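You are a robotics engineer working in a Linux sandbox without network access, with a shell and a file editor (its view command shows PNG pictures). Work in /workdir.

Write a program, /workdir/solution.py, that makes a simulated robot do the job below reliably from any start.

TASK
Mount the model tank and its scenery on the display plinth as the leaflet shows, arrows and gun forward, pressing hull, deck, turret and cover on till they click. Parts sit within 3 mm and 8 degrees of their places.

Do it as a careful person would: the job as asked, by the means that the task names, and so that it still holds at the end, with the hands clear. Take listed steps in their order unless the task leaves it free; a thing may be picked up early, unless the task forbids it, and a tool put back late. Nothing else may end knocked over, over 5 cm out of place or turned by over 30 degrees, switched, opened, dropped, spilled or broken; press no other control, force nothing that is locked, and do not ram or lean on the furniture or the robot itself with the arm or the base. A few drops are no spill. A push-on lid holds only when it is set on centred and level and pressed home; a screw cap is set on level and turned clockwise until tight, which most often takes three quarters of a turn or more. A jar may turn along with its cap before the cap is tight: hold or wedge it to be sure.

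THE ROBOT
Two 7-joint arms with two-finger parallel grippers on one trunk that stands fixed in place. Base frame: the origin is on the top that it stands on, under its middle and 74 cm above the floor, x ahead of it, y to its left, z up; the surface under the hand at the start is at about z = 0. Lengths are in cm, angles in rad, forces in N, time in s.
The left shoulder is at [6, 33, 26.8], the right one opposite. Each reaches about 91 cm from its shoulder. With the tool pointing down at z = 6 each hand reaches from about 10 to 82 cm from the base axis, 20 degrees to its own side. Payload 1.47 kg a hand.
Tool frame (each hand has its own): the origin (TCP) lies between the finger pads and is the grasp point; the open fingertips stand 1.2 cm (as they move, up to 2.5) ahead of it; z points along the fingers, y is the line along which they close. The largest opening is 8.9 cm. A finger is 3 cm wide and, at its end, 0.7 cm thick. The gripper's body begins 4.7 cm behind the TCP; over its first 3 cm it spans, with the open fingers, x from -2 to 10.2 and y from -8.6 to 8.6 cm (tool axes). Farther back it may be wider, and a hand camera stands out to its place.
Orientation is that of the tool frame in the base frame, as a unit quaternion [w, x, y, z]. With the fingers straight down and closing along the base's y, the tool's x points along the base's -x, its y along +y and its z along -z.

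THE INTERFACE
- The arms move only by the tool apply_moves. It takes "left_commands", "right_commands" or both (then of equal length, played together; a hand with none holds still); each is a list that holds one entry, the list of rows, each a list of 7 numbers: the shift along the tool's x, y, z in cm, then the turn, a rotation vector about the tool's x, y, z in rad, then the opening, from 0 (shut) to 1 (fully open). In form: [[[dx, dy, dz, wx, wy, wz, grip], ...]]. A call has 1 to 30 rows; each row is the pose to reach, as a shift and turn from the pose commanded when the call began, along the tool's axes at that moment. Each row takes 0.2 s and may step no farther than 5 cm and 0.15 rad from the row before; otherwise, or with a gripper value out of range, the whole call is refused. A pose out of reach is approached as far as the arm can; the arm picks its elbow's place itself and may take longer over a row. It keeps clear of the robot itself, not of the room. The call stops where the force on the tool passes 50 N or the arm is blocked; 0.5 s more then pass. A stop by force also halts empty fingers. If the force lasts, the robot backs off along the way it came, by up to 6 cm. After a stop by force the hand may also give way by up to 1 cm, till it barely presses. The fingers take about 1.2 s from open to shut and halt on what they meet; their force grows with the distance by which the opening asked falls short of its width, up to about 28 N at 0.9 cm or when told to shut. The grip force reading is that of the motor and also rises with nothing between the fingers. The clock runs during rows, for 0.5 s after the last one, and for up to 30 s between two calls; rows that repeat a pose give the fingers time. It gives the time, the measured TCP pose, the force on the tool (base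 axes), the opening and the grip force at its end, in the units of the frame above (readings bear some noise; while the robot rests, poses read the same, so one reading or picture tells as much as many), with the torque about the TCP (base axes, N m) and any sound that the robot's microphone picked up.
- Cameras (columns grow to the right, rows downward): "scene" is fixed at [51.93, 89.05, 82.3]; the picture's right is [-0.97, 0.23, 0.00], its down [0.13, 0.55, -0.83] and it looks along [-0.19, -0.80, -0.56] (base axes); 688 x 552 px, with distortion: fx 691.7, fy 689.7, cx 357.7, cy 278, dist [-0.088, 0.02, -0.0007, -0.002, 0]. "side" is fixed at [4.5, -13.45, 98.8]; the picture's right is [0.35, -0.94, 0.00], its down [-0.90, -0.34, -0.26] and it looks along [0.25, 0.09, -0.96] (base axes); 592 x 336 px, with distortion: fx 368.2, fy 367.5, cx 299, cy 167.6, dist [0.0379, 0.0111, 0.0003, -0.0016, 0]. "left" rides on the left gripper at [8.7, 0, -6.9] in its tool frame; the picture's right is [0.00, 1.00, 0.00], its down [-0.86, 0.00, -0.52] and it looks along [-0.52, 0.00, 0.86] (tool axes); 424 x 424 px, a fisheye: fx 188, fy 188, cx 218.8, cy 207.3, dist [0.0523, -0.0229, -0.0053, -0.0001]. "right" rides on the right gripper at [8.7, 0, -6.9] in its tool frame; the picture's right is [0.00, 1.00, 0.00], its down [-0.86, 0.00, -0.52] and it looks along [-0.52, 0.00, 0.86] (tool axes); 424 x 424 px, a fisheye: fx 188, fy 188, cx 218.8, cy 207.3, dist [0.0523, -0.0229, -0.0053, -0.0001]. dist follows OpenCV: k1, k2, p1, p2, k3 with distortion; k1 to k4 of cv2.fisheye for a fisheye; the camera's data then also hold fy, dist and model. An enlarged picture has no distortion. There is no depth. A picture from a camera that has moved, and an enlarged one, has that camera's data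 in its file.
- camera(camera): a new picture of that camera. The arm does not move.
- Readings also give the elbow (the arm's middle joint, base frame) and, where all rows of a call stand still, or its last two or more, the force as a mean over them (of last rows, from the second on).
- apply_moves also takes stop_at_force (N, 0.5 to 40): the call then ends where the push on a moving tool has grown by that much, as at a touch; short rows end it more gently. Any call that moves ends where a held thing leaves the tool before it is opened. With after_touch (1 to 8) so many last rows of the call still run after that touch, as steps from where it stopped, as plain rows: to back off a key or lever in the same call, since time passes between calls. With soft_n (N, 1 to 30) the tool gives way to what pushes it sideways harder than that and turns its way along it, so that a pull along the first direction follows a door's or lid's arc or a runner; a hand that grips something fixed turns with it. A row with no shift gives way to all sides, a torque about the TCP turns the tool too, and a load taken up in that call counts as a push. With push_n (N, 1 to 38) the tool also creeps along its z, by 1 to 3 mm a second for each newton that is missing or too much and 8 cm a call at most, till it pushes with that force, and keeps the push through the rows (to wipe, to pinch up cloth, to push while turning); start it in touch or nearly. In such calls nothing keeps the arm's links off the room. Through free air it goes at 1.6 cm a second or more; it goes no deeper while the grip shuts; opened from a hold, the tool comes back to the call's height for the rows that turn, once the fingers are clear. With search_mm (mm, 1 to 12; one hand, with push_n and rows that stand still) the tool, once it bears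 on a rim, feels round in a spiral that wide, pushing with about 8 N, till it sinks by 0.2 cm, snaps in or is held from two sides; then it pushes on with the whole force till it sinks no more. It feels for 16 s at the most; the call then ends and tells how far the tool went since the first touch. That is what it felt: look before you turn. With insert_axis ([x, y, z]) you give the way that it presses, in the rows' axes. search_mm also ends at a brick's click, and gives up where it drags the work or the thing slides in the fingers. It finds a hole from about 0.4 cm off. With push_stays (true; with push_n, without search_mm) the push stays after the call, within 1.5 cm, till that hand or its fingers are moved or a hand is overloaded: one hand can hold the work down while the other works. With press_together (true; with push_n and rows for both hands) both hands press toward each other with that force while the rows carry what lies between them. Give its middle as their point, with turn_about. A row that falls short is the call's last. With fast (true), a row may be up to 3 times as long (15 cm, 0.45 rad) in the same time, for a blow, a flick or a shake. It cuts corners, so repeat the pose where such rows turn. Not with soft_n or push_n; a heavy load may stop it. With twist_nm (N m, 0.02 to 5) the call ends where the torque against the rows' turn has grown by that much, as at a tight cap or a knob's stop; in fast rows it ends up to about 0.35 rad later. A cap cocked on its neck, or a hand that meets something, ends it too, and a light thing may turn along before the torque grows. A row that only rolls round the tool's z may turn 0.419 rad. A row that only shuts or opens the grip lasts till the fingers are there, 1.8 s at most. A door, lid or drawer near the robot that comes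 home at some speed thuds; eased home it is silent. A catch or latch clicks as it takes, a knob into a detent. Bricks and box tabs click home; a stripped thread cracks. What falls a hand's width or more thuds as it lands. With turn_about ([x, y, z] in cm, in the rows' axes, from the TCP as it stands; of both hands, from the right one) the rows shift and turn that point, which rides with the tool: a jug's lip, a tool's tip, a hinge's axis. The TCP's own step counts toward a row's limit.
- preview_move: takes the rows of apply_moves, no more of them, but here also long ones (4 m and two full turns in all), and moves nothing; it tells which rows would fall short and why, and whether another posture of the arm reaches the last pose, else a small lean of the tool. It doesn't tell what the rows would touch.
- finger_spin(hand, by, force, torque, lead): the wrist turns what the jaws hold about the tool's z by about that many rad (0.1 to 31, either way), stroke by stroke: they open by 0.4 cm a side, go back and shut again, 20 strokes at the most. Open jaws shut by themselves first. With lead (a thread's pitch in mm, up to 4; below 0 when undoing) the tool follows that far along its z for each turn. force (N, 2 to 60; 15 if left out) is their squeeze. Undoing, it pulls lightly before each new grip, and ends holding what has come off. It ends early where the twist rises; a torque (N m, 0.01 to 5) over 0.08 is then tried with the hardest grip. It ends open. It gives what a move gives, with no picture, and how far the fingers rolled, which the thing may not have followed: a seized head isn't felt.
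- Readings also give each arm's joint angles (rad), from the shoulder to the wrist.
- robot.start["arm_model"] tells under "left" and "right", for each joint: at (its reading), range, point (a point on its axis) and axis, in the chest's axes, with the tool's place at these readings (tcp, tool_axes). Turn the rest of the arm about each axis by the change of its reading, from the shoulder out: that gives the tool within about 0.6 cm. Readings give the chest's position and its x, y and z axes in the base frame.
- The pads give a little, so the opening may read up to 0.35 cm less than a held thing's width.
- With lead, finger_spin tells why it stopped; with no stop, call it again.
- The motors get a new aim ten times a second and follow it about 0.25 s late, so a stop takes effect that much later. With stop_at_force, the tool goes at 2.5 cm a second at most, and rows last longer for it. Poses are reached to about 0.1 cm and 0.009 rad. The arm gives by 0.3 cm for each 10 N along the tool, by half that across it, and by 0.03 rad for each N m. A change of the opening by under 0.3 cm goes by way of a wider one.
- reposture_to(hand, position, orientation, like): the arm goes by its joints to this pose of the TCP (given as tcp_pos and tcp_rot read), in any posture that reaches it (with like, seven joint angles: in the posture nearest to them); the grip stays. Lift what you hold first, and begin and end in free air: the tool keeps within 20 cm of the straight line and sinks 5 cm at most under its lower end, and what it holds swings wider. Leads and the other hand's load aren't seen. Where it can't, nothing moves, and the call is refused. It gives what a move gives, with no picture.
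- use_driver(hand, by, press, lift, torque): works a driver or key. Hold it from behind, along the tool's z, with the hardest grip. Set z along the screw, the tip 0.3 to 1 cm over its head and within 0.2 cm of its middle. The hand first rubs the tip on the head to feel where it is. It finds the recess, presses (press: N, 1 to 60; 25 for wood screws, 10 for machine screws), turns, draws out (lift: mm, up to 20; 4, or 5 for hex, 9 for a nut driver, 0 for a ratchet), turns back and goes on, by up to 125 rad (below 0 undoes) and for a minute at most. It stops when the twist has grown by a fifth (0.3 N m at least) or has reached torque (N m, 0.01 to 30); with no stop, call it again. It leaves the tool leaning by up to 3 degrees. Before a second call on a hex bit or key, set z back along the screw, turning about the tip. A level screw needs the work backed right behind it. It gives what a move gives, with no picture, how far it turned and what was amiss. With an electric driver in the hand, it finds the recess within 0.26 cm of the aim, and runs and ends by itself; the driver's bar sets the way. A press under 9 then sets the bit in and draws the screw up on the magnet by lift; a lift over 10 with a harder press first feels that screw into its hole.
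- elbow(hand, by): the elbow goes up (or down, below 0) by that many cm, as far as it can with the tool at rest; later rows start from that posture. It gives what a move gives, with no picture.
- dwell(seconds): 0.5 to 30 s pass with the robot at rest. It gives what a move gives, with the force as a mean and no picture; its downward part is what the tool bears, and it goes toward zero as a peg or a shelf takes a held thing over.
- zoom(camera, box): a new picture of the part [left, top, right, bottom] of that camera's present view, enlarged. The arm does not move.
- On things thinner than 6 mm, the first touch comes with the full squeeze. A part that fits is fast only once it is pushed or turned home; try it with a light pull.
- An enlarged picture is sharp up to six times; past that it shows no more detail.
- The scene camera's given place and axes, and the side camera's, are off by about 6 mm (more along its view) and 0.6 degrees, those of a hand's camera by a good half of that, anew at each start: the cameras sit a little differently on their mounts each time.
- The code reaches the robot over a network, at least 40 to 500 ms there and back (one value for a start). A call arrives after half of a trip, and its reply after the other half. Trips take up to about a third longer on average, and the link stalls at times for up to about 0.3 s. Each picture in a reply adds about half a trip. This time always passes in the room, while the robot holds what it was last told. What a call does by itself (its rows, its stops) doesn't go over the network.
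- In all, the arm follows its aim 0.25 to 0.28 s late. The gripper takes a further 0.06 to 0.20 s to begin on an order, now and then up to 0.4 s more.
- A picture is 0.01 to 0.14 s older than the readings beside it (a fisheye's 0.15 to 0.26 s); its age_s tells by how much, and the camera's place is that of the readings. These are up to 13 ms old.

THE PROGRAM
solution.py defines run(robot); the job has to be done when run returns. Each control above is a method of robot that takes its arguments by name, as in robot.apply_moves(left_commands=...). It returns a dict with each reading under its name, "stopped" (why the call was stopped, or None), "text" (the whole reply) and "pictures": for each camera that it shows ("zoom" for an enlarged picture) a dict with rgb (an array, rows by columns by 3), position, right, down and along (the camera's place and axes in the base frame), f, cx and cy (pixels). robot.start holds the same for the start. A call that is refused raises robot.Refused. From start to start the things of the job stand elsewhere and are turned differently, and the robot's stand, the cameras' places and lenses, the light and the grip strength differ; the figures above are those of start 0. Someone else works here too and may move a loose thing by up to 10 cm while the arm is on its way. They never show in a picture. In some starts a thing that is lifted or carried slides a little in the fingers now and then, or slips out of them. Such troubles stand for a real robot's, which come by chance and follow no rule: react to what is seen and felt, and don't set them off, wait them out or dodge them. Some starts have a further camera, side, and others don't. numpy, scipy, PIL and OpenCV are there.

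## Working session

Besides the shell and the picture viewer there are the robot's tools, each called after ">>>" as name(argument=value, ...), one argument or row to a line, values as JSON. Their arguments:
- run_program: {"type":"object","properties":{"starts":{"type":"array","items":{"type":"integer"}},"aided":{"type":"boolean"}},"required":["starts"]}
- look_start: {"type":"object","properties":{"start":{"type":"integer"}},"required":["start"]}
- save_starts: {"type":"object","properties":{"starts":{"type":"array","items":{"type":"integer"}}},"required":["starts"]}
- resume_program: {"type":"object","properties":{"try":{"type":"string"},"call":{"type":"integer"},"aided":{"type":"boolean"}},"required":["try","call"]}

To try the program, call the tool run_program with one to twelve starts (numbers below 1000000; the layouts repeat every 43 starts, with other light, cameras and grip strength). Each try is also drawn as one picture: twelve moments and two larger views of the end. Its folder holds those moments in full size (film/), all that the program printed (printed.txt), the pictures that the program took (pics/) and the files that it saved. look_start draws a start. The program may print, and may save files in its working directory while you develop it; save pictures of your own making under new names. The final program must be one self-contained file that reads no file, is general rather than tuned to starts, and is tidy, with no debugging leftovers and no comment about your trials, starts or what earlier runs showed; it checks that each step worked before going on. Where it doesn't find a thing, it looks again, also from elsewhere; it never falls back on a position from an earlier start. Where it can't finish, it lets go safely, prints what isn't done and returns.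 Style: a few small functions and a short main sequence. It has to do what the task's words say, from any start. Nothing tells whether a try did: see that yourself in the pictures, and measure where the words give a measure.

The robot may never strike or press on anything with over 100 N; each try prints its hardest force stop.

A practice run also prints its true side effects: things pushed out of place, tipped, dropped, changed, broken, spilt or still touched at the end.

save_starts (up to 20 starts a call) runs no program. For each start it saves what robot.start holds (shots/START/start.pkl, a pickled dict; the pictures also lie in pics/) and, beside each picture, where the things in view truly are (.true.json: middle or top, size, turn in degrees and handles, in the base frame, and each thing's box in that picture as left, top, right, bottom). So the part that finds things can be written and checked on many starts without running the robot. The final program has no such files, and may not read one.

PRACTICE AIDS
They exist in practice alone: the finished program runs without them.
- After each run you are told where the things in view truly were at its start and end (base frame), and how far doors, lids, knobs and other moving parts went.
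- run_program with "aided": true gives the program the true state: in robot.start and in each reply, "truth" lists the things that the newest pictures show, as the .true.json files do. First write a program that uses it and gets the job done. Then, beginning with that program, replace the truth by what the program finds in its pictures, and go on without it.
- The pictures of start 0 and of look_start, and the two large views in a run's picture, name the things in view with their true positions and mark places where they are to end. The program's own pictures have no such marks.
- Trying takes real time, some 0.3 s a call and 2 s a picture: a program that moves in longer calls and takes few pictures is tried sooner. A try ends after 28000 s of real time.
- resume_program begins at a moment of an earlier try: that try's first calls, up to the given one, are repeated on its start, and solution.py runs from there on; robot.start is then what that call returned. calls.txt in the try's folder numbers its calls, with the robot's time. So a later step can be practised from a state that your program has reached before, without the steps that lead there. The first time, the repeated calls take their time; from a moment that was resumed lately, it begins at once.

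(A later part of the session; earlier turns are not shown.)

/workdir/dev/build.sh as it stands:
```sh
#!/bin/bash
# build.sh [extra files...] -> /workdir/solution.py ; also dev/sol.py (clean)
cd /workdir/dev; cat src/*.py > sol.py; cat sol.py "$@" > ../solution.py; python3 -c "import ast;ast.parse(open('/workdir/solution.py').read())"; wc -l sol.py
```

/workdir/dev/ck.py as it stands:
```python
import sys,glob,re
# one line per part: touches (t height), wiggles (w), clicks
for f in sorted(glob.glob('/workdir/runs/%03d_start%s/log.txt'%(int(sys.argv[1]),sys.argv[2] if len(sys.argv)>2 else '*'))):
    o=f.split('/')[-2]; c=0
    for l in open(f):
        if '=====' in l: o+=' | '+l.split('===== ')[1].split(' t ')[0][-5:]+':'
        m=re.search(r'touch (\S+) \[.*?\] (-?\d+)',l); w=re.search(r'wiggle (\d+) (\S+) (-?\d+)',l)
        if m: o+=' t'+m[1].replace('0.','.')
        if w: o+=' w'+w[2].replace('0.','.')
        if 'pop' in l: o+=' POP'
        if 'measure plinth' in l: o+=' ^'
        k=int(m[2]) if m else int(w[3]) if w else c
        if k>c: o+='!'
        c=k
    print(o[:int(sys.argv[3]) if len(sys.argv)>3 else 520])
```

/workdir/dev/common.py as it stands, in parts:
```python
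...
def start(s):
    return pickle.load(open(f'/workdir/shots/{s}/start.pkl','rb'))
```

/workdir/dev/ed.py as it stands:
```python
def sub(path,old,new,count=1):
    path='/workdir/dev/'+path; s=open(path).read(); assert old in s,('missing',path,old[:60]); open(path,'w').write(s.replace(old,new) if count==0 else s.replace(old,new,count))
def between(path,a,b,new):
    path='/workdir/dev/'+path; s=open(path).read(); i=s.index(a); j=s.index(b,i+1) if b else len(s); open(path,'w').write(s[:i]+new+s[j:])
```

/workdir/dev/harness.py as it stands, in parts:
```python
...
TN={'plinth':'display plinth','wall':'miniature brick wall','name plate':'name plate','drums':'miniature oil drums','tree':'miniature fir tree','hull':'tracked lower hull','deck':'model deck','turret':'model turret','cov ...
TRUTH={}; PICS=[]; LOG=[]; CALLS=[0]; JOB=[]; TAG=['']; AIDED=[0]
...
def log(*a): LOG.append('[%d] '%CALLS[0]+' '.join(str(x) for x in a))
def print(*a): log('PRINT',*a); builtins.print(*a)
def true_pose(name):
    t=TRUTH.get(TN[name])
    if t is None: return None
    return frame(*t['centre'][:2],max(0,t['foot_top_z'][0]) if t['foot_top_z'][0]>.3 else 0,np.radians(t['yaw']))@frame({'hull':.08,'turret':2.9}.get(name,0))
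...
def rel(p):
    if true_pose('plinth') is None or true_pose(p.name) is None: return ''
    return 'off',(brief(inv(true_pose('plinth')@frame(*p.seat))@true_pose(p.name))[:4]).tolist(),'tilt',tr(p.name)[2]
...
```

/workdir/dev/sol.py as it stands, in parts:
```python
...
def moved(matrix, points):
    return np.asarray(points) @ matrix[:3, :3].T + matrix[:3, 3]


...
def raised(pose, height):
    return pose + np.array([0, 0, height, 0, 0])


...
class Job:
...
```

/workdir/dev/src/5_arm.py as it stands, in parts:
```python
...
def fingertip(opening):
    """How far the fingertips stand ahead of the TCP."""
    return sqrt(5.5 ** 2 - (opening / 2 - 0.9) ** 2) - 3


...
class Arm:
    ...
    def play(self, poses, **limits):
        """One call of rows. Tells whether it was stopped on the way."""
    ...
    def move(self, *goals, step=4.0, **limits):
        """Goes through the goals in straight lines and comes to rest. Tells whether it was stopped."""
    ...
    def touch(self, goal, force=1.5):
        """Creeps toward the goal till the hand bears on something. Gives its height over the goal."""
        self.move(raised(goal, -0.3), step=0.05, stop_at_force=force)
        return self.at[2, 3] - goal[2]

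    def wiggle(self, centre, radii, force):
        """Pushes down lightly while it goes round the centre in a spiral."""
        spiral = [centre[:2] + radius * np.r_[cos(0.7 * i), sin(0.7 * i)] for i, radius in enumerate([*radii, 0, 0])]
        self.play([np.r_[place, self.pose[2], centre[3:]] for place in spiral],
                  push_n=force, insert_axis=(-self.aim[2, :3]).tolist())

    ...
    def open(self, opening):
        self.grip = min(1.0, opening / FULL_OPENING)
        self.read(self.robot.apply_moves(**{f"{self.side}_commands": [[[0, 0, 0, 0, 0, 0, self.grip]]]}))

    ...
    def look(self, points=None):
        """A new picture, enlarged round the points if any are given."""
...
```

```bash
cd /workdir/dev; python3 ck.py 030 | cut -c1-900
```

```text
030_start44 | wall: ^ t.54 t.40 w.02 t.04 | plate: ^ t.49 t.47 w.33 t-.02 | drums: ^ t.48 t.44 w-.01 t-.01 | tree: ^ t.47 t-.04 | hull: ^ t.10 w-.01! | deck: ^ t.09 w-.03! | urret: ^ t.26 w-.03! | cover: ^ t.14 w-.00!
030_start45 | wall: ^ t.48 t.49 w.36 t-.00 | plate: ^ t.80 t.27 | drums: ^ t.45 t.46 w.42 t.33 w.39 t.37 ^ t.52 t.51 w.27 t.01 | tree: ^ t.54 t.45 w.07 t.07 | hull: ^ t.26 w.19! | deck: ^ t.28 POP w-.01 t-.00 w-.01 t-.01 ^ t.11 w.09 t.01 w.01! | urret: ^ t.04! | cover: ^ t.81 w.78 t.82 w.82 t.79 ^ t.69 w.07!
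030_start46 | wall: ^ t.48 t.48 w-.03 t-.02 | plate: ^ t.50 t.42 w-.03 t-.03 | drums: ^ t.50 t.37 w.02 t.03 | tree: ^ t.57 t.57 w.09 t.09 | hull: t-.02 ^ t.21 w.14 t.01! | deck: ^ t.54 w.50 t.50 w.56 t.52 ^ t.73 w.50 t.48 w.53 t.50 ^ t.55 w.55 t.54 w.56 t.53 t.51 ^ t.10! w-.02! | urret: ^ t-.01 w-.02 t-.02 w-.02 t-.02 ^ t.28 w.02 t.01 w.02 t.02 ^ t.33 w.04! POP | cover: ^ t.76 w.11 t-.00!
030_start49 | wall: ^ t.52 t.39 w-.01 t-.00 | plate: ^ t.49 t.40 w-.00 t-.00 | drums: ^ t.45 t-.01 | tree: ^ t.54 t.46 w.02 t.02 | hull: ^ t.10 w-.02! | deck: ^ POP t.06 w.05 t.06 w.07 t.06 ^ t.08 w.09 t.08 w.09 t.02 ^ t.04 w.06 t.06 w.08 t.07 ^ t-.30 w-.71 t-.30 w-1.39 t-.38 ^ t-.34 w-.62 t-.30 w-1.31 t-.34 ^ t-.28 w-.72 t-.32 w-1.39 t-.36 t-.06 ^ ^ t-.30 w-1.25 t-.35 w-1.27 t-.40 ^ t-.27 w-1.27 t-.42 w-1.25 t-.37 ^ t-.31 w-1.21 t-.41 w-1.26 t-.39 t.03 ^ t-.29 w-.91 t-.29 w-1.22! | urret: ^ t.37 w.37 t.37 w.37 t.3
030_start51 | wall: ^ t.45 t.34 w-.05 t-.05 | plate: ^ t.52 t.44 w.03 t.04 | drums: ^ t.51 t.41 w.01 t.01 | tree: ^ t.42 t.41 w-.07 t-.07 | hull: ^ t.06! | deck: ^ t.15 w.16 t.15 w.17 t.14 ^ t.14 w.14 t.12 w.14 t.13 ^ t.13 w.12 t.11 w.15 t.13 t.04 ^ t.10 w.10 t.09 w.11 t.10 ^ t.09 w.07 t.08 w.15 t.14 ^ t.08 w.11 t.10 w.13 t.08 t.01 ^ t.07 w.05 t.04 w.04 t.04 ^ t.05 w.05 t.04 w.07 t.04 ^ t.06 w.04 t.03 w.04 t-.01 ^ t.13 w.13 t.12 w.14 t.11 ^ t.17 w.18 t.17 w.18 t.17 ^ t.16 w.16 t.13 w.16 t.13 t.38 ^ t.29 w.13 t.11 w
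030_start62 | wall:
```

```bash
cd /workdir/runs; for s in 45 49; do echo "## $s"; sed -n '/===== deck/,/===== turret/p' 030_start$s/log.txt | sed 's/  */ /g' | cut -c1-190 | head -22; done
```

```text
## 45
[182] ===== deck t 390.1
[183] choose 9 ('right', [37.38, -22.39, 2.87, 1.66, 0.0], [19.04, -0.47, 6.14, -0.0, 0.0], np.float64(0.9))
[185] measure deck 0.96 fit moved 0.07 ('err', [0.02, -0.08, 0.0, -0.03])
[189] measure deck 0.96 fit moved 0.07 ('err', [0.02, -0.03, 0.0, -0.22])
[192] picked w 3.96
[194] measure plinth 0.68 fit moved 0.08 ('err', [0.08, -0.08, 0.0, -0.44])
[196] SLID deck [0.19 0.03 0.04 1. ] hand tilt 0.00 z 7.3 tilt 1
[197] touch 0.28 [0.5, 0.0, 0.4] 1 ('off', [-0.05, -0.1, 0.23, -1.0], 'tilt', 0)
[198] right [19.47 -0.56 6.09] F [-0.8, -1.7, 0.4] w 3.96 None HEARD snap, pop 
[198] wiggle 18 -0.01 1
[199] touch -0.00 [0.9, 0.0, 0.2] 1 ('off', [-0.05, 0.01, 0.03, 0.0], 'tilt', 0)
[200] wiggle 28 -0.01 1
[201] touch -0.01 [0.0, -0.3, 0.6] 1 ('off', [-0.05, 0.01, 0.03, 0.0], 'tilt', 0)
[202] MOVED tracked lower hull [19.3, -0.5, 2.7] 179.0 -> [19.3, -0.6, 6.9] 179.0 0
[204] measure plinth 0.62 fit moved 0.14 ('err', [0.07, -0.02, 0.0, 0.09])
[206] MOVED tracked lower hull [19.2, -0.6, 6.8] 179.0 -> [19.4, -0.6, 3.9] 179.0 0
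[207] MOVED tracked lower hull [19.4, -0.6, 3.9] 179.0 -> [19.3, -0.6, 2.8] 179.0 0
[207] touch 0.11 [-0.1, -0.4, 0.2] 1 ('off', [-0.15, 0.01, 0.13, 0.0], 'tilt', 0)
[208] wiggle 18 0.09 1
[209] touch 0.01 [-0.1, -0.4, -0.4] 1 ('off', [-0.05, 0.01, 0.03, 0.0], 'tilt', 0)
[210] wiggle 28 0.01 2
[213] DONE deck ('off', [-0.05, 0.01, 0.03, 0.0], 'tilt', 0)
## 49
[176] ===== deck t 378.3
[177] choose 9 ('right', [37.5, -31.57, 2.87, 1.4, 0.0], [21.07, -1.91, 6.14, -0.13, 0.0], np.float64(0.9))
[179] measure deck 0.97 fit moved 0.09 ('err', [0.08, 0.02, 0.0, -0.23])
[183] measure deck 0.96 fit moved 0.03 ('err', [0.07, 0.04, 0.0, -0.71])
[186] picked w 3.97
[188] measure plinth 0.69 fit moved 0.15 ('err', [0.0, 0.03, 0.0, -0.36])
[191] right [21.02 -2.01 6.22] F [-1.2, -0.6, 0.4] w 3.97 stopped in row 26 (right hand): the force on the tool changed by as mu HEARD snap, pop 
[191] touch 0.06 [-1.2, -0.6, 0.4] 1 ('off', [-0.14, -0.01, 0.03, -0.0], 'tilt', 0)
[192] wiggle 18 0.05 1
[193] touch 0.06 [-0.4, 0.0, 1.2] 1 ('off', [-0.03, -0.1, 0.13, -0.0], 'tilt', 0)
[194] wiggle 28 0.07 1
[195] MOVED miniature oil drums [14.2, 0.2, 2.2] 172.0 -> [14.0, 0.1, 2.2] 173.0 0
[195] touch 0.06 [-0.8, -0.9, 0.6] 1 ('off', [-0.03, -0.1, 0.13, -0.0], 'tilt', 0)
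[196] MOVED tracked lower hull [21.0, -2.0, 2.8] 173.0 -> [21.0, -2.0, 6.8] 173.0 0
[198] measure plinth 0.65 fit moved 0.07 ('err', [0.05, -0.02, 0.0, -0.38])
[200] MOVED tracked lower hull [21.0, -2.1, 6.9] 173.0 -> [21.0, -2.0, 3.9] 173.0 0
[200] SLID deck [ 0.18 -0.03 -0.01 0. ] hand tilt 0.00 z 7.3 tilt 0
[201] MOVED tracked lower hull [21.0, -2.0, 3.9] 173.0 -> [21.0, -2.1, 2.8] 173.0 0
[201] touch 0.08 [-0.2, -0.2, 0.6] 1 ('off', [-0.04, -0.0, 0.13, -0.0], 'tilt', 0)
[202] wiggle 18 0.09 1
[203] touch 0.08 [-0.7, -0.5, 1.4] 1 ('off', [-0.14, -0.01, 0.13, -0.0], 'tilt', 0)
[204] wiggle 28 0.09 1
```

```bash
cd /workdir/runs; for s in 51; do echo "## $s"; sed -n '/===== hull/,/===== turret/p' 030_start$s/log.txt | sed 's/  */ /g' | cut -c1-190 | head -40; done; echo; sed -n '/===== turret/,/===== cover/p' 030_start46/log.txt | sed 's/  */ /g' | cut -c1-190 | head -40
```

```text
## 51
[151] ===== hull t 321.1
[152] choose 9 ('right', [34.63, -22.67, 2.98, 2.88, 0.0], [27.19, -7.31, 4.78, 1.45, 0.0], np.float64(0.6))
[154] measure hull 0.94 fit moved 0.03 ('err', [-0.07, -0.02, 0.0, -0.23])
[158] measure hull 0.93 fit moved 0.06 ('err', [-0.12, -0.03, 0.0, -0.15])
[161] picked w 4.09
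[163] measure plinth 0.74 fit moved 0.08 ('err', [0.04, 0.03, 0.0, 0.19])
[166] touch 0.06 [-0.5, 0.0, -1.6] 1 ('off', [0.04, -0.0, 0.0, -0.0], 'tilt', 0)
[169] DONE hull ('off', [0.04, -0.0, 0.0, -0.0], 'tilt', 0)
[169] ===== deck t 360.4
[170] choose 9 ('right', [38.87, -8.82, 2.87, 1.05, 0.0], [27.23, -7.39, 6.14, -1.69, 0.0], np.float64(1.3))
[172] measure deck 0.96 fit moved 0.08 ('err', [0.0, -0.03, 0.0, 0.41])
[176] measure deck 0.94 fit moved 0.15 ('err', [0.04, -0.04, 0.0, 0.25])
[179] picked w 3.98
[180] right [34.07 -8.41 10.39] F [-0.6, 0.5, -0.3] w 0.38 stopped in row 13 (right hand): the held thing left the tool; the comm 
[180] PRINT Trying again: the deck slipped out of the fingers.
[189] inspect deck [ 34. -10.] 0.92 ([34.25, -10.41, 0.0, -10.0], 'up', ([34.2, -10.1, 1.2], -11.0, 10, [-0.1, 2.6]))
[189] choose 9 ('right', [34.25, -10.41, 2.87, 2.97, 0.0], [27.23, -7.39, 6.14, 1.45, 0.0], np.float64(1.0))
[191] measure deck 0.91 fit moved 0.13 ([34.16, -10.07, 0.0, -13.27], 'up', ([34.2, -10.1, 1.2], -11.0, 10, [-0.1, 2.6]))
[195] measure deck 0.88 fit moved 0.11 ([34.06, -10.42, 0.0, -8.27], 'up', ([34.2, -10.1, 1.2], -11.0, 10, [-0.1, 2.6]))
[197] MOVED model deck [34.2, -10.1, 1.2] -11.0 -> [34.2, -10.3, 1.2] -8.0 10
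[198] picked w 3.97
[200] measure plinth 0.69 fit moved 0.10 ('err', [0.13, 0.02, 0.0, 0.22])
[203] touch 0.15 [0.3, -0.5, 1.1] 1 ('off', [0.06, 0.01, 0.03, -0.0], 'tilt', 10)
[204] SLID deck [ 0.19 -0.05 0.02 0. ] hand tilt 0.00 z 6.3 tilt 10
[204] wiggle 18 0.16 1
[205] touch 0.15 [-0.5, 0.1, 1.1] 1 ('off', [-0.03, -0.1, 0.03, -0.0], 'tilt', 10)
[206] MOVED display plinth [27.3, -6.6, 1.2] -97.0 -> [27.3, -7.2, 1.2] -97.0 0
[206] MOVED miniature brick wall [29.8, 0.4, 2.5] -97.0 -> [29.8, -0.3, 2.5] -97.0 0
[206] MOVED name plate [26.3, 0.5, 2.3] 83.0 -> [26.3, -0.1, 2.3] 83.0 0
[206] MOVED miniature fir tree [27.6, -14.7, 3.4] -114.0 -> [27.6, -15.4, 3.4] -114.0 0
[206] MOVED miniature oil drums [25.1, -14.3, 2.2] 83.0 -> [25.0, -15.0, 2.2] 83.0 0
[206] MOVED tracked lower hull [27.2, -7.4, 2.7] -97.0 -> [27.2, -8.0, 2.7] -97.0 0
[206] wiggle 28 0.17 1
[207] touch 0.14 [0.2, 0.1, 0.1] 1 ('off', [-0.64, -0.07, 0.03, -0.0], 'tilt', 10)
[210] measure plinth 0.68 fit moved 0.09 ('err', [0.12, -0.04, 0.0, -0.01])
[213] touch 0.14 [0.9, -0.7, 0.1] 1 ('off', [0.07, -0.09, 0.03, -0.0], 'tilt', 10)
[214] wiggle 18 0.14 1
[215] touch 0.12 [-0.4, -0.7, 1.5] 1 ('off', [0.06, 0.01, 0.03, -0.0], 'tilt', 10)
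[216] MOVED display plinth [27.2, -7.3, 1.2] -97.0 -> [27.3, -7.8, 1.2] -97.0 0
[216] MOVED miniature brick wall [29.8, -0.3, 2.5] -97.0 -> [29.9, -0.9, 2.5] -97.0 0

[295] ===== turret t 766.9
[296] choose 9 ('right', [44.25, -16.3, 2.92, 1.57, 0.0], [18.86, -11.07, 6.82, 0.96, 0.0], np.float64(2.6))
[299] measure turret 0.95 fit moved 0.05 ('err', [-0.01, -0.04, 0.0, 0.29])
[303] measure turret 0.95 fit moved 0.06 ('err', [-0.05, -0.07, 0.0, 0.24])
[306] picked w 3.43
[308] measure plinth 0.83 fit moved 0.12 ('err', [-0.04, -0.13, 0.0, 0.54])
[311] touch -0.01 [0.1, -0.1, 0.4] 0 ('off', [-0.03, -0.02, 0.0, -0.0], 'tilt', 0)
[312] wiggle 18 -0.02 0
[313] touch -0.02 [-0.2, -0.2, 0.6] 0 ('off', [0.05, 0.08, 0.0, 1.0], 'tilt', 0)
[314] MOVED miniature brick wall [12.9, -16.7, 2.5] -125.0 -> [13.1, -16.7, 2.5] -123.0 0
[314] MOVED name plate [16.0, -18.4, 2.3] 56.0 -> [16.2, -18.4, 2.3] 57.0 0
[314] MOVED miniature fir tree [21.9, -4.3, 3.4] -98.0 -> [21.8, -4.1, 3.4] -97.0 0
[314] MOVED miniature oil drums [24.0, -5.9, 2.2] 55.0 -> [23.9, -5.7, 2.2] 57.0 0
[314] wiggle 28 -0.02 0
[315] touch -0.02 [0.5, 0.2, 0.0] 0 ('off', [-0.0, 0.14, 0.0, -1.0], 'tilt', 0)
[318] measure plinth 0.83 fit moved 0.05 ('err', [0.0, -0.11, 0.0, -0.1])
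[321] touch 0.28 [-0.7, 1.1, -0.2] 0 ('off', [0.02, -0.03, 0.3, -0.0], 'tilt', 0)
[322] MOVED miniature brick wall [13.0, -16.7, 2.5] -123.0 -> [13.1, -16.9, 2.5] -123.0 0
[322] wiggle 18 0.02 0
[323] touch 0.01 [0.0, -1.0, -0.1] 0 ('off', [0.02, -0.03, 0.0, -0.0], 'tilt', 0)
[324] MOVED miniature brick wall [13.1, -16.9, 2.5] -123.0 -> [13.3, -16.9, 2.5] -122.0 0
[324] MOVED name plate [16.2, -18.5, 2.3] 57.0 -> [16.5, -18.5, 2.3] 58.0 0
[324] MOVED miniature fir tree [21.8, -4.3, 3.4] -97.0 -> [21.8, -4.1, 3.4] -96.0 0
[324] MOVED miniature oil drums [24.0, -5.8, 2.2] 57.0 -> [24.0, -5.6, 2.2] 58.0 0
[324] wiggle 28 0.02 0
[325] touch 0.02 [0.2, 0.4, 1.4] 0 ('off', [-0.03, 0.05, 0.0, -1.0], 'tilt', 0)
[328] measure plinth 0.84 fit moved 0.08 ('err', [-0.02, -0.16, 0.0, 0.2])
[331] touch 0.33 [-1.1, 1.1, 0.1] 0 ('off', [-0.01, -0.13, 0.3, 0.0], 'tilt', 0)
[332] MOVED display plinth [18.5, -11.7, 1.2] 58.0 -> [18.6, -11.9, 1.2] 58.0 0
[332] MOVED miniature brick wall [13.3, -16.9, 2.5] -122.0 -> [13.3, -17.1, 2.5] -122.0 0
[332] MOVED name plate [16.4, -18.5, 2.3] 58.0 -> [16.5, -18.7, 2.3] 59.0 0
[332] MOVED miniature fir tree [21.7, -4.1, 3.4] -96.0 -> [21.7, -4.3, 3.4] -96.0 0
[332] MOVED tracked lower hull [19.0, -11.0, 2.7] 58.0 -> [19.0, -11.2, 2.7] 58.0 0
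[332] MOVED model deck [19.0, -11.0, 3.8] 58.0 -> [19.0, -11.2, 3.8] 59.0 0
[332] wiggle 18 0.04 1
[333] right [ 18.94 -11.27 6.73] F [-0.5, 0.0, -0.4] w 4.2 None HEARD pop 
[335] DONE turret ('off', [0.02, 0.01, 0.0, 0.0], 'tilt', 0)
[335] ===== cover t 878.0
```

```bash
cd /workdir/dev; cat stub.py; cat x2.py | head -50; sed -n 186,196p ../runs/030_start49/calls.txt | cut -c1-200; sed -n 194,200p ../runs/030_start45/calls.txt | cut -c1-200
```

```text
# ================================================================ STUBS (truth)
def lookout(y): return (27,y-8.7,27,pi/2,0)
def _survey(self):
    self.use(self.right)
    for y in (-48,-20,8):
        self.right.travel(lookout(y)); self.right.look()
    for p in self.kit: p.pose=true_pose(p.name)
def _find(self,part):
    self.use(self.right); part.pose=true_pose(part.name)
    if part.pose is None: raise Setback('unseen '+part.name)
    if not self.right.load: self.right.open(FULL_OPENING)
    self.right.travel(lookout(np.clip(part.pose[1,3]+6,-52,8)))
    self.right.look(moved(part.pose,part.points)); part.pose=true_pose(part.name)
def _measure(self,arm,part):
    old=part.pose
    view=arm.look(moved(part.pose,part.points),arm.load_pieces() if arm.load and arm.load.name!='cover' else [])
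    t=true_pose(part.name)
    if norm(t[:2,3]-old[:2,3])>1: part.pose=t; raise Setback('moved')
    part.pose=fit(view,part,t)
    if part.name=='tree': part.pose[:3,:3]=old[:3,:3]
    log('measure',part.name,brief(part.pose)[:4],'err',brief(inv(t)@part.pose)[[0,1,3]],'sup %.2f'%support(view,part,part.pose))
def _feel(self,arm):
    view=arm.look(moved(arm.at@arm.hold,arm.load.points))
    t=TRUTH[TN[arm.load.name]]
    log('feel',arm.load.name,moved(inv(arm.at@arm.hold),t['centre']).round(2),'tilt',t['tilt'],'w',arm.opening,'q',arm.robot.last[arm.side+'_joint angles'])
def _check(self,arm,part):
    arm.look(moved(part.pose,part.points))
def _recover(self,part):
    arm=self.active
    if arm.load: self.release(arm); log('GAVE UP',part.name,rel(part)); return True
    arm.open(arm.opening+1); arm.move(above(arm.pose,arm.shape())); arm.look()
    log('recover',part.name,tr(part.name))
    return tr(part.name) is None or tr(part.name)[2]>20
Job.survey=_survey; Job.find=_find; Job.measure=_measure; Job.feel=_feel; Job.check=_check; Job.recover=_recover
wrap_method(Job,'plan',lambda j,r,p:log('plan',r[0].side,'pick',hand_pose(p.pose@r[1])))
del PECKS[9:]

def _run(robot):
    job=Job(robot); arm=job.right; job.use(arm)
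    for y in (-52,-32,-12,8,28):
        arm.travel(lookout(y)); TAG[0]='survey'; arm.look()
        for p in job.kit:
            t=true_pose(p.name)
            if t is not None and y==min((-52,-32,-12,8,28),key=lambda k:abs(k-5-t[1,3])):
                TAG[0]=p.name; arm.look(moved(t,p.points))
186 386.0 s apply_moves
187 387.3 s apply_moves
188 390.9 s apply_moves
189 391.1 s zoom
190 393.1 s apply_moves
191 394.9 s apply_moves
192 397.0 s apply_moves
193 400.8 s apply_moves
194 401.0 s zoom
195 402.4 s apply_moves
196 405.1 s apply_moves
194 402.2 s apply_moves
195 402.3 s zoom
196 404.3 s apply_moves
197 406.1 s apply_moves
198 408.1 s apply_moves
199 413.1 s apply_moves
200 413.2 s zoom
```

```bash
cd /workdir/dev; cat > x3.py <<'EOF'

VERBOSE=True
def begin(robot):
    robot.start['pictures']={s:robot.camera(camera=s)['pictures'][s] for s in ('left','right')}
    job=Job(robot); job.arm=job.right; return job,job.right
def st(job,*names):
    log('   STATE',[(n,TRUTH[TN[n]]['foot_top_z'],rel(next(p for p in job.kit if p.name==n))[1::2]) for n in names])
def _run(robot):
    job,arm=begin(robot); arm.grip=0
    log([ (k,v) for k,v in TRUTH[TN['hull']].items()]); log([ (k,v) for k,v in TRUTH[TN['deck']].items()])
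    st(job,'hull','deck')
    p=arm.pose.copy()
    arm.open(arm.opening+.8); st(job,'hull','deck')
    arm.move(raised(p,2)); arm.open(2.4)
    top=np.r_[p[:2],4.27+fingertip(2.4),p[3:]]
    arm.move(raised(top,.5))
    for f in (1,2,3,5,8,12,20):
        arm.move(raised(top,-1),step=.05,stop_at_force=f); log('press',f,arm.at[2,3]-top[2]); st(job,'hull','deck')
        arm.move(raised(top,.4))
    for f in (3,6,10,20):
        arm.move(raised(top,.1))
        arm.play([arm.pose]*10,push_n=f); log('push',f,arm.at[2,3]-top[2]); st(job,'hull','deck')
        arm.move(raised(top,.4))
    arm.look(moved(true_pose('deck'),job.parts[5].points))
EOF
./build.sh harness.py x3.py
```

```text
981 sol.py
```

>>> resume_program(
  try="030_start49",
  call=197,
  aided=true,
)

```text
start 49: the program ran to its end; ended at 469 s after 33 calls; force stops 0; side effects: dc deck is still touched; picture: runs/031_start49/film.png
truly, at the start (base frame, cm): display plinth middle [21.7, -1.9, 1.2], turned 173.0 degrees; miniature brick wall middle [31.1, 6.8, 1.2], turned 12.0 degrees; name plate middle [34.7, -5.8, 1.0], turned -84.0 degrees; miniature fir tree middle [37.1, 10.4, 2.1], turned 75.0 degrees; miniature oil drums middle [45.1, -36.6, 0.9], turned 86.0 degrees; tracked lower hull middle [37.7, -15.6, 0.9], turned 173.0 degrees; model deck middle [37.2, -31.9, 0.5], turned -99.0 degrees; model turret middle [6.6, -13.6, 0.7], turned -20.0 degrees; clear display cover middle [31.0, 19.8, 2.9], turned -174.0 degrees; display case leaflet middle [63.2, -9.7, 13.3], turned -90.0 degrees; toy tank carton middle [67.0, 29.1, 15.0], turned -92.0 degrees; toy tank carton middle [67.0, 29.5, 5.0], turned -89.0 degrees
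truly, at the end (base frame, cm): display plinth middle [22.0, -2.0, 1.2], turned 172.0 degrees; miniature brick wall middle [28.9, -4.6, 2.5], turned -8.0 degrees; name plate middle [29.1, -1.2, 2.3], turned 172.0 degrees; miniature fir tree middle [13.7, -2.2, 3.4], turned 102.0 degrees; miniature oil drums middle [14.2, 0.3, 2.2], turned 173.0 degrees; tracked lower hull middle [21.1, -1.9, 2.7], turned 172.0 degrees; model deck middle [21.2, -1.9, 3.8], turned 173.0 degrees; model turret middle [6.6, -13.6, 0.7], turned -20.0 degrees; clear display cover middle [31.0, 19.8, 2.9], turned -174.0 degrees; display case leaflet middle [63.2, -9.7, 13.3], turned -90.0 degrees
```

```bash
cd /workdir/runs; ls | tail -2; sed 's/  */ /g' 031*/log.txt | cut -c1-420
```

```text
030_start62
031_start49
[2] [('name', 'tracked lower hull'), ('centre', [21.0, -2.0, 2.8]), ('size', [10.0, 4.1, 1.8]), ('yaw', 173.0), ('tilt', 0), ('foot_top_z', [1.9, 3.7])]
[2] [('name', 'model deck'), ('centre', [21.1, -2.0, 3.9]), ('size', [9.8, 4.1, 1.0]), ('yaw', 173.0), ('tilt', 0), ('foot_top_z', [3.3, 4.4])]
[2] STATE [('hull', [1.9, 3.7], ([0.04, -0.0, 0.1, -0.0], 0)), ('deck', [3.3, 4.4], ([-0.14, -0.01, 0.03, -0.0], 0))]
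[3] right [21.02 -1.99 6.21] F [-0.6, 0.1, 0.0] w 4.73 None 
[3] STATE [('hull', [1.9, 3.7], ([0.04, -0.0, 0.1, -0.0], 0)), ('deck', [3.4, 4.4], ([-0.14, -0.01, 0.13, -0.0], 0))]
[4] right [21.01 -2.07 8.18] F [0.0, 0.1, -0.8] w 4.73 None 
[5] right [21. -2.06 8.17] F [0.3, 0.0, 0.3] w 2.4 None 
[6] right [21.07 -1.97 7.34] F [-0.3, 0.8, 0.3] w 2.4 None 
[7] right [21.06 -1.97 6.89] F [-0.9, -0.8, 0.7] w 2.4 stopped in row 10 (right hand): the force on the tool changed by as mu 
[7] WARN guard [0.03 0.02 1.08] 1 F [-0.9, -0.8, 0.7]
[7] press 1 0.12818791290160814
[7] STATE [('hull', [1.9, 3.7], ([0.04, -0.0, 0.1, -0.0], 0)), ('deck', [3.4, 4.4], ([-0.14, -0.01, 0.13, -0.0], 0))]
[8] right [21.01 -2.03 7.21] F [0.1, -1.0, 0.2] w 2.4 None 
[9] right [20.97 -1.95 6.88] F [0.3, 0.2, 1.3] w 2.4 stopped in row 10 (right hand): the force on the tool changed by as mu 
[9] WARN guard [-0.06 0.04 1.12] 2 F [0.3, 0.2, 1.3]
[9] press 2 0.11818791290160835
[9] STATE [('hull', [1.9, 3.7], ([0.04, -0.0, 0.1, -0.0], 0)), ('deck', [3.3, 4.4], ([-0.14, -0.01, 0.03, -0.0], 0))]
[10] right [20.98 -1.97 7.15] F [-0.5, 0.1, -0.1] w 2.4 None 
[11] right [21.01 -2. 6.92] F [-0.7, -0.3, 1.0] w 2.46 stopped in row 8 (right hand): the force on the tool changed by as muc 
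[11] WARN guard [-0.02 -0.01 1.16] 3 F [-0.7, -0.3, 1.0]
[11] press 3 0.15818791290160839
[11] STATE [('hull', [1.9, 3.7], ([-0.06, -0.01, 0.1, -0.0], 0)), ('deck', [3.4, 4.4], ([-0.14, -0.01, 0.13, -0.0], 0))]
[12] right [21.01 -2.01 7.09] F [-0.1, -0.4, -0.5] w 2.38 None 
[13] right [21.03 -2.05 6.78] F [-0.2, -0.7, 1.2] w 2.38 stopped in row 11 (right hand): the force on the tool changed by as mu 
[13] WARN guard [ 0. -0.06 1.02] 5 F [-0.2, -0.7, 1.2]
[13] press 5 0.018187912901608705
[13] STATE [('hull', [1.8, 3.6], ([0.04, -0.0, 0.0, -0.0], 0)), ('deck', [3.3, 4.3], ([-0.14, -0.01, 0.03, -0.0], 0))]
[14] right [21.02 -1.95 7.15] F [0.6, -0.8, 0.4] w 2.38 None 
[15] right [21.04 -2. 6.78] F [-0.1, -0.2, 0.5] w 2.38 stopped in row 14 (right hand): the force on the tool changed by as mu 
[15] WARN guard [ 0.01 -0.01 1.02] 8 F [-0.1, -0.2, 0.5]
[15] press 8 0.018187912901608705
[15] STATE [('hull', [1.8, 3.6], ([0.04, -0.0, 0.0, -0.0], 0)), ('deck', [3.3, 4.3], ([-0.14, -0.01, 0.03, -0.0], 0))]
[16] right [21.02 -2.02 7.21] F [-0.2, 0.0, 0.1] w 2.38 None 
[17] right [21.05 -1.94 6.79] F [0.5, 0.2, 1.2] w 2.38 stopped in row 17 (right hand): the force on the tool changed by as mu 
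[17] WARN guard [0.02 0.05 1.03] 12 F [0.5, 0.2, 1.2]
[17] press 12 0.02818791290160849
[17] STATE [('hull', [1.8, 3.6], ([-0.06, -0.02, 0.0, -1.0], 0)), ('deck', [3.3, 4.3], ([-0.14, -0.01, 0.03, -0.0], 0))]
[18] right [21.02 -1.98 7.13] F [0.2, 0.5, -0.5] w 2.38 None 
[19] right [21.03 -1.97 6.79] F [-0.8, -0.3, 0.8] w 2.38 stopped in row 18 (right hand): the force on the tool changed by as mu HEARD snap 
[19] WARN guard [0. 0.02 1.03] 20 F [-0.8, -0.3, 0.8]
[19] press 20 0.02818791290160849
[19] STATE [('hull', [1.8, 3.6], ([0.04, 0.01, 0.0, -0.0], 0)), ('deck', [3.3, 4.3], ([-0.04, 0.01, 0.03, 1.0], 0))]
[20] right [21.08 -1.96 7.17] F [-0.9, 0.5, -0.3] w 2.38 None 
[21] right [21.06 -1.96 6.86] F [0.4, -0.3, -0.2] w 2.38 None 
[22] right [20.99 -1.95 6.8 ] F [-0.5, 0.3, 3.2] w 2.43 None 
[22] push 3 0.03818791290160828
[22] STATE [('hull', [1.8, 3.6], ([0.04, 0.01, 0.0, -0.0], 0)), ('deck', [3.3, 4.3], ([-0.04, 0.01, 0.03, 1.0], 0))]
[23] right [21.05 -2.05 6.98] F [-0.8, -0.6, -0.8] w 2.39 None 
[24] right [21.01 -1.97 6.88] F [-0.1, 0.3, -0.9] w 2.39 None 
[25] right [21.01 -1.91 6.79] F [-1.2, -0.9, 6.7] w 2.39 None 
[25] push 6 0.02818791290160849
[25] STATE [('hull', [1.8, 3.6], ([0.04, 0.01, 0.0, -0.0], 0)), ('deck', [3.3, 4.3], ([-0.04, 0.01, 0.03, 1.0], 0))]
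[26] right [21.09 -2.14 6.91] F [0.5, -0.4, -0.4] w 2.39 None 
[27] right [21.03 -2.01 6.79] F [0.7, -1.8, 1.6] w 2.39 None 
[28] right [21.06 -1.97 6.78] F [-2.6, -2.7, 8.9] w 2.46 None 
[28] push 10 0.018187912901608705
[28] STATE [('hull', [1.8, 3.6], ([0.04, 0.01, 0.0, -0.0], 0)), ('deck', [3.3, 4.3], ([-0.04, 0.01, 0.03, -0.0], 0))]
[29] right [20.99 -2. 6.91] F [0.3, 0.4, -0.4] w 2.39 None 
[30] right [20.99 -1.96 6.79] F [0.6, 0.0, 2.6] w 2.39 None 
[31] right [21.08 -1.84 6.78] F [-5.8, -2.8, 17.4] w 2.52 None 
[31] push 20 0.018187912901608705
[31] STATE [('hull', [1.8, 3.6], ([0.14, 0.03, 0.0, -0.0], 0)), ('deck', [3.3, 4.3], ([-0.04, 0.01, 0.03, 1.0], 0))]
[32] right [21.05 -1.95 6.8 ] F [-0.1, 1.0, 7.0] w 2.45 None 
[33] END real 94 cpu 0 pics 1
```

```bash
cd /workdir/dev; python3 - <<'EOF'
import re
for s,n in ((46,311),(45,197),(51,203)):
    L=[l.split() for l in open('/workdir/runs/030_start%d/calls.txt'%s) if l[0].isdigit()]
    M=[l for l in L if l[3]!='preview_move']; print(s,M[n-1],M[n-4])
EOF
cat > x3.py <<'EOF'

def begin(robot):
    robot.start['pictures']={s:robot.camera(camera=s)['pictures'][s] for s in ('left','right')}
    job=Job(robot); job.arm=job.right; return job,job.right
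def st(job,*names):
    return [(n,rel(next(p for p in job.kit if p.name==n))[1::2]) for n in names]
def _run(robot):
    job,arm=begin(robot); arm.grip=0
    name='deck' if arm.opening>3.7 else 'turret'; names=['hull','deck']+['turret']*(name=='turret')
    log(TRUTH[TN[name]],st(job,*names))
    p=arm.pose.copy()
    if name=='deck':
        arm.open(arm.opening-.12); log('finger force',robot.last['right_finger_force'],arm.opening)
        h=np.r_[p[:2],6.14,p[3:]]
        for f in (2,2,3):
            arm.touch(h,f); log(st(job,*names))
    arm.open(arm.opening+.8); log(st(job,*names))
    w,z=(2.4,4.27) if name=='deck' else (1.6,5.1)
    arm.move(raised(p,2)); arm.open(w)
    top=np.r_[p[:2],z+fingertip(w),p[3:]]
    arm.move(raised(top,.6))
    for f in (2,4,6,9,12,15,18,22,26):
        arm.touch(raised(top,-1),f); log('press',f,st(job,*names))
        arm.move(raised(top,.4))
    arm.look(moved(true_pose('deck'),job.parts[5].points))
EOF
./build.sh harness.py x3.py
```

```text
46 ['329', '811.0', 's', 'apply_moves'] ['326', '800.7', 's', 'zoom']
45 ['203', '422.3', 's', 'apply_moves'] ['200', '413.2', 's', 'zoom']
51 ['210', '430.7', 's', 'apply_moves'] ['207', '420.9', 's', 'zoom']
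981 sol.py
```

>>> resume_program(
  try="030_start49",
  call=196,
  aided=true,
)

```text
start 49: the program ran to its end; ended at 469 s after 29 calls; force stops 0; side effects: none; picture: runs/032_start49/film.png
truly, at the start (base frame, cm): display plinth middle [21.7, -1.9, 1.2], turned 173.0 degrees; miniature brick wall middle [31.1, 6.8, 1.2], turned 12.0 degrees; name plate middle [34.7, -5.8, 1.0], turned -84.0 degrees; miniature fir tree middle [37.1, 10.4, 2.1], turned 75.0 degrees; miniature oil drums middle [45.1, -36.6, 0.9], turned 86.0 degrees; tracked lower hull middle [37.7, -15.6, 0.9], turned 173.0 degrees; model deck middle [37.2, -31.9, 0.5], turned -99.0 degrees; model turret middle [6.6, -13.6, 0.7], turned -20.0 degrees; clear display cover middle [31.0, 19.8, 2.9], turned -174.0 degrees; display case leaflet middle [63.2, -9.7, 13.3], turned -90.0 degrees; toy tank carton middle [67.0, 29.1, 15.0], turned -92.0 degrees; toy tank carton middle [67.0, 29.5, 5.0], turned -89.0 degrees
truly, at the end (base frame, cm): display plinth middle [21.8, -2.0, 1.2], turned 173.0 degrees; miniature brick wall middle [28.7, -4.6, 2.5], turned -7.0 degrees; name plate middle [28.9, -1.2, 2.3], turned 173.0 degrees; miniature fir tree middle [13.6, -2.3, 3.4], turned 102.0 degrees; miniature oil drums middle [14.1, 0.3, 2.2], turned 173.0 degrees; tracked lower hull middle [21.0, -1.9, 2.7], turned 173.0 degrees; model deck middle [21.0, -1.9, 3.8], turned 173.0 degrees; model turret middle [6.6, -13.6, 0.7], turned -20.0 degrees; clear display cover middle [31.0, 19.8, 2.9], turned -174.0 degrees; display case leaflet middle [63.2, -9.7, 13.3], turned -90.0 degrees
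```

```bash
cd /workdir/runs; sed 's/  */ /g' 032*/log.txt | cut -c1-220
```

```text
[2] {'name': 'model deck', 'centre': [21.0, -2.0, 5.0], 'size': [9.8, 4.1, 1.0], 'yaw': 173.0, 'tilt': 0, 'foot_top_z': [4.4, 5.5]} [('hull', ([0.04, -0.0, 0.0, -0.0], 0)), ('deck', ([-0.04, -0.0, 1.13, -0.0], 0))]
[3] finger force 2.2 3.99
[4] MOVED model deck [21.0, -2.0, 5.0] 173.0 -> [21.1, -2.0, 3.9] 173.0 0
[4] touch 0.09 [-1.0, -1.1, 0.7] 0 None
[4] [('hull', ([0.04, -0.0, 0.0, -0.0], 0)), ('deck', ([-0.14, -0.01, 0.13, -0.0], 0))]
[5] touch -0.15 [0.2, -0.1, -3.6] 1 None
[5] [('hull', ([0.14, 0.01, 0.0, -0.0], 0)), ('deck', ([-0.04, -0.0, 0.03, -0.0], 0))]
[6] MOVED miniature brick wall [28.7, -4.8, 2.5] -7.0 -> [28.7, -4.6, 2.5] -7.0 0
[6] MOVED miniature oil drums [14.0, 0.1, 2.2] 173.0 -> [14.0, 0.3, 2.2] 173.0 0
[6] touch -0.13 [-0.3, 0.7, 0.3] 1 None
[6] [('hull', ([0.04, -0.0, 0.0, -0.0], 0)), ('deck', ([-0.04, -0.0, 0.03, -0.0], 0))]
[7] [('hull', ([0.04, -0.0, 0.0, -0.0], 0)), ('deck', ([-0.04, -0.0, 0.03, -0.0], 0))]
[11] touch 1.03 [0.5, 0.5, 1.6] 1 None
[11] press 2 [('hull', ([0.04, -0.0, 0.0, -0.0], 0)), ('deck', ([-0.04, -0.0, 0.03, -0.0], 0))]
[13] touch 1.03 [-0.2, -0.4, 0.2] 1 None
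[13] press 4 [('hull', ([0.04, -0.0, 0.0, -0.0], 0)), ('deck', ([-0.04, -0.0, 0.03, -0.0], 0))]
[15] touch 1.04 [0.3, -0.2, 0.8] 1 None
[15] press 6 [('hull', ([0.04, -0.0, 0.0, -0.0], 0)), ('deck', ([-0.04, -0.0, 0.03, -0.0], 0))]
[17] touch 1.04 [0.6, 0.0, 1.1] 1 None
[17] press 9 [('hull', ([0.04, -0.0, 0.0, -0.0], 0)), ('deck', ([-0.04, -0.0, 0.03, -0.0], 0))]
[19] touch 1.05 [-0.3, 0.1, -0.1] 1 None
[19] press 12 [('hull', ([0.05, -0.1, 0.0, -0.0], 0)), ('deck', ([-0.04, -0.0, 0.03, -0.0], 0))]
[21] touch 1.06 [0.0, 0.1, 1.3] 1 None
[21] press 15 [('hull', ([0.04, -0.0, 0.0, -0.0], 0)), ('deck', ([-0.04, -0.0, 0.03, -0.0], 0))]
[23] touch 1.04 [0.0, -0.1, 1.3] 1 None
[23] press 18 [('hull', ([0.04, -0.0, 0.0, -0.0], 0)), ('deck', ([-0.04, -0.0, 0.03, -0.0], 0))]
[25] touch 1.06 [-0.3, -1.2, 0.5] 1 None
[25] press 22 [('hull', ([0.04, -0.0, 0.0, -0.0], 0)), ('deck', ([-0.04, -0.0, 0.03, -0.0], 0))]
[27] touch 1.06 [0.5, -1.0, 1.6] 1 None
[27] press 26 [('hull', ([0.04, -0.0, 0.0, -0.0], 0)), ('deck', ([-0.04, -0.0, 0.03, -0.0], 0))]
[29] END real 67 cpu 0 pics 1
```

>>> resume_program(
  try="030_start46",
  call=329,
  aided=true,
)

```text
start 46: the program ran to its end; ended at 863 s after 25 calls; force stops 0; side effects: none; picture: runs/033_start46/film.png
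truly, at the start (base frame, cm): display plinth middle [18.0, -11.3, 1.2], turned 54.0 degrees; miniature brick wall middle [40.2, -36.6, 1.2], turned 9.0 degrees; name plate middle [35.9, 14.4, 1.0], turned 114.0 degrees; miniature fir tree middle [34.3, -3.7, 2.1], turned 149.0 degrees; miniature oil drums middle [36.3, -30.4, 0.9], turned 63.0 degrees; tracked lower hull middle [20.2, -29.2, 0.9], turned -102.0 degrees; model deck middle [32.9, -13.5, 0.5], turned 120.0 degrees; model turret middle [44.3, -18.9, 0.7], turned 92.0 degrees; clear display cover middle [19.4, 18.0, 2.9], turned 86.0 degrees; display case leaflet middle [58.3, -7.1, 13.3], turned -92.0 degrees; toy tank carton middle [62.0, 29.1, 15.0], turned -92.0 degrees; toy tank carton middle [62.0, 29.5, 5.0], turned -89.0 degrees
truly, at the end (base frame, cm): display plinth middle [18.4, -11.6, 1.2], turned 55.0 degrees; miniature brick wall middle [12.9, -16.6, 2.5], turned -124.0 degrees; name plate middle [16.0, -18.3, 2.3], turned 56.0 degrees; miniature fir tree middle [21.9, -4.2, 3.4], turned -98.0 degrees; miniature oil drums middle [24.0, -5.8, 2.2], turned 55.0 degrees; tracked lower hull middle [18.8, -10.9, 2.7], turned 55.0 degrees; model deck middle [18.8, -10.9, 3.8], turned 56.0 degrees; model turret middle [17.1, -13.5, 4.6], turned 56.0 degrees; clear display cover middle [19.4, 18.0, 2.9], turned 86.0 degrees; display case leaflet middle [58.3, -7.1, 13.3], turned -92.0 degrees
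```

```bash
cd /workdir/runs; sed 's/  */ /g' 033*/log.txt | sed "s/\[('hull.*'turret'/ /" | cut -c1-220
```

```text
[2] {'name': 'model turret', 'centre': [17.1, -13.5, 4.7], 'size': [10.7, 3.5, 1.4], 'yaw': 55.0, 'tilt': 0, 'foot_top_z': [3.9, 5.4]}  , ([-0.03, -0.02, 0.0, -0.0], 0))]
[3]  , ([-0.03, 0.03, 0.1, 1.0], 0))]
[7] touch 1.30 [0.3, -0.1, -0.1] 1 None
[7] press 2  , ([-0.03, 0.03, 0.0, 1.0], 0))]
[9] touch 1.27 [-0.4, 0.5, 0.5] 1 None
[9] press 4  , ([-0.03, 0.03, 0.0, 1.0], 0))]
[11] touch 1.28 [0.5, -0.4, 0.4] 1 None
[11] press 6  , ([-0.03, 0.03, 0.0, 1.0], 0))]
[13] touch 1.26 [0.3, 0.3, 0.2] 1 None
[13] press 9  , ([-0.03, 0.03, 0.0, 1.0], 0))]
[15] touch 1.26 [0.4, 0.7, 1.0] 1 None
[15] press 12  , ([-0.03, 0.03, 0.0, 1.0], 0))]
[17] touch 1.29 [-0.7, 0.6, 0.6] 1 None
[17] press 15  , ([-0.03, 0.03, 0.0, 1.0], 0))]
[19] touch 1.26 [-0.7, -0.9, 1.9] 1 None
[19] press 18  , ([-0.03, 0.03, 0.0, 1.0], 0))]
[21] touch 1.26 [0.0, -0.4, 1.4] 1 None
[21] press 22  , ([-0.03, 0.03, 0.0, 1.0], 0))]
[23] right [ 18.84 -11.02 7.86] F [-0.2, -1.3, 0.7] w 1.55 stopped in row 21 (right hand): the force on the tool changed by as mu HEARD pop 
[23] touch 1.26 [-0.2, -1.3, 0.7] 0 None
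[23] press 26  , ([-0.03, 0.03, 0.0, 1.0], 0))]
[25] END real 36 cpu 0 pics 1
```

```bash
cd /workdir/dev; python3 - <<'EOF'
from ed import *
between('x3.py','def _run',None,'''def _run(robot):
    job,arm=begin(robot); arm.grip=0; names=['hull','deck']
    p=arm.pose.copy()
    arm.open(arm.opening+.8)
    w,z=(2.4,4.27)
    arm.move(raised(p,2)); arm.open(w)
    top=np.r_[p[:2],z+fingertip(w),p[3:]]
    arm.move(raised(top,.6))
    robot.dwell(seconds=30); robot.dwell(seconds=30)
    for f in (4,6,6,6):
        arm.touch(raised(top,-1),f); log('press',f,st(job,*names))
        arm.move(raised(top,.4))
    for f in (3,6):
        arm.touch(top,2)
        arm.wiggle(top,np.linspace(.03,.1,12),f); log('wig',f,st(job,*names))
        arm.move(raised(top,1)); arm.move(raised(top,.4))
    for f in (12,12,16,20,20):
        arm.touch(raised(top,-1),f); log('press',f,st(job,*names))
        arm.move(raised(top,.4))
''')
EOF
./build.sh harness.py x3.py
```

```text
981 sol.py
```

>>> resume_program(
  try="030_start49",
  call=197,
  aided=true,
)

```text
start 49: the program ran to its end; ended at 542 s after 34 calls; force stops 0; side effects: none; picture: runs/034_start49/film.png
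truly, at the start (base frame, cm): display plinth middle [21.7, -1.9, 1.2], turned 173.0 degrees; miniature brick wall middle [31.1, 6.8, 1.2], turned 12.0 degrees; name plate middle [34.7, -5.8, 1.0], turned -84.0 degrees; miniature fir tree middle [37.1, 10.4, 2.1], turned 75.0 degrees; miniature oil drums middle [45.1, -36.6, 0.9], turned 86.0 degrees; tracked lower hull middle [37.7, -15.6, 0.9], turned 173.0 degrees; model deck middle [37.2, -31.9, 0.5], turned -99.0 degrees; model turret middle [6.6, -13.6, 0.7], turned -20.0 degrees; clear display cover middle [31.0, 19.8, 2.9], turned -174.0 degrees; display case leaflet middle [63.2, -9.7, 13.3], turned -90.0 degrees; toy tank carton middle [67.0, 29.1, 15.0], turned -92.0 degrees; toy tank carton middle [67.0, 29.5, 5.0], turned -89.0 degrees
truly, at the end (base frame, cm): display plinth middle [21.9, -2.0, 1.2], turned 173.0 degrees; miniature brick wall middle [28.8, -4.6, 2.5], turned -7.0 degrees; name plate middle [29.0, -1.2, 2.3], turned 173.0 degrees; miniature fir tree middle [13.7, -2.3, 3.4], turned 102.0 degrees; miniature oil drums middle [14.2, 0.3, 2.2], turned 173.0 degrees; tracked lower hull middle [21.1, -2.0, 2.7], turned 172.0 degrees; model deck middle [21.1, -2.0, 3.8], turned 173.0 degrees; model turret middle [6.6, -13.6, 0.7], turned -20.0 degrees; clear display cover middle [31.0, 19.8, 2.9], turned -174.0 degrees; display case leaflet middle [63.2, -9.7, 13.3], turned -90.0 degrees
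```

```bash
cd /workdir/runs; sed 's/  */ /g' 034*/log.txt | cut -c1-160
```

```text
[9] touch 1.02 [-0.6, 0.6, 0.3] 0 None
[9] press 4 [('hull', ([0.04, -0.0, 0.0, -0.0], 0)), ('deck', ([-0.14, -0.01, 0.03, -0.0], 0))]
[11] touch 1.03 [0.4, -0.4, 1.0] 0 None
[11] press 6 [('hull', ([0.04, -0.0, 0.0, -0.0], 0)), ('deck', ([-0.14, -0.01, 0.03, -0.0], 0))]
[13] touch 1.02 [0.4, 0.1, 1.0] 0 None
[13] press 6 [('hull', ([0.04, -0.0, 0.0, -0.0], 0)), ('deck', ([-0.14, -0.01, 0.03, -0.0], 0))]
[15] touch 1.05 [0.8, 0.6, 0.8] 0 None
[15] press 6 [('hull', ([0.04, -0.0, 0.0, -0.0], 0)), ('deck', ([-0.14, -0.01, 0.03, -0.0], 0))]
[17] touch 0.03 [0.1, 0.8, 0.7] 0 None
[18] wiggle 12 0.01 0
[18] wig 3 [('hull', ([0.14, 0.01, 0.0, -0.0], 0)), ('deck', ([-0.04, -0.0, 0.03, -0.0], 0))]
[21] touch 0.05 [0.5, 0.2, 0.0] 0 None
[22] wiggle 12 0.03 0
[22] wig 6 [('hull', ([0.04, -0.0, 0.0, -0.0], 0)), ('deck', ([-0.04, -0.0, 0.03, -0.0], 0))]
[25] touch 1.03 [-1.4, -0.1, 0.5] 0 None
[25] press 12 [('hull', ([0.04, -0.0, 0.0, -0.0], 0)), ('deck', ([-0.04, -0.0, 0.03, -0.0], 0))]
[27] touch 1.04 [-0.6, 0.2, 0.8] 0 None
[27] press 12 [('hull', ([0.04, -0.0, 0.0, -0.0], 0)), ('deck', ([-0.04, -0.0, 0.03, -0.0], 0))]
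[29] touch 1.05 [0.1, 0.2, -0.3] 0 None
[29] press 16 [('hull', ([0.05, -0.1, 0.0, -0.0], 0)), ('deck', ([-0.03, -0.1, 0.03, -0.0], 0))]
[31] touch 1.03 [-0.5, -0.2, 0.1] 0 None
[31] press 20 [('hull', ([0.04, -0.0, 0.0, -0.0], 0)), ('deck', ([-0.04, -0.0, 0.03, -0.0], 0))]
[33] touch 1.02 [-0.2, -0.7, 0.2] 0 None
[33] press 20 [('hull', ([0.02, 0.1, 0.0, -1.0], 0)), ('deck', ([-0.06, 0.1, 0.03, -0.0], 0))]
[34] END real 71 cpu 0 pics 0
```

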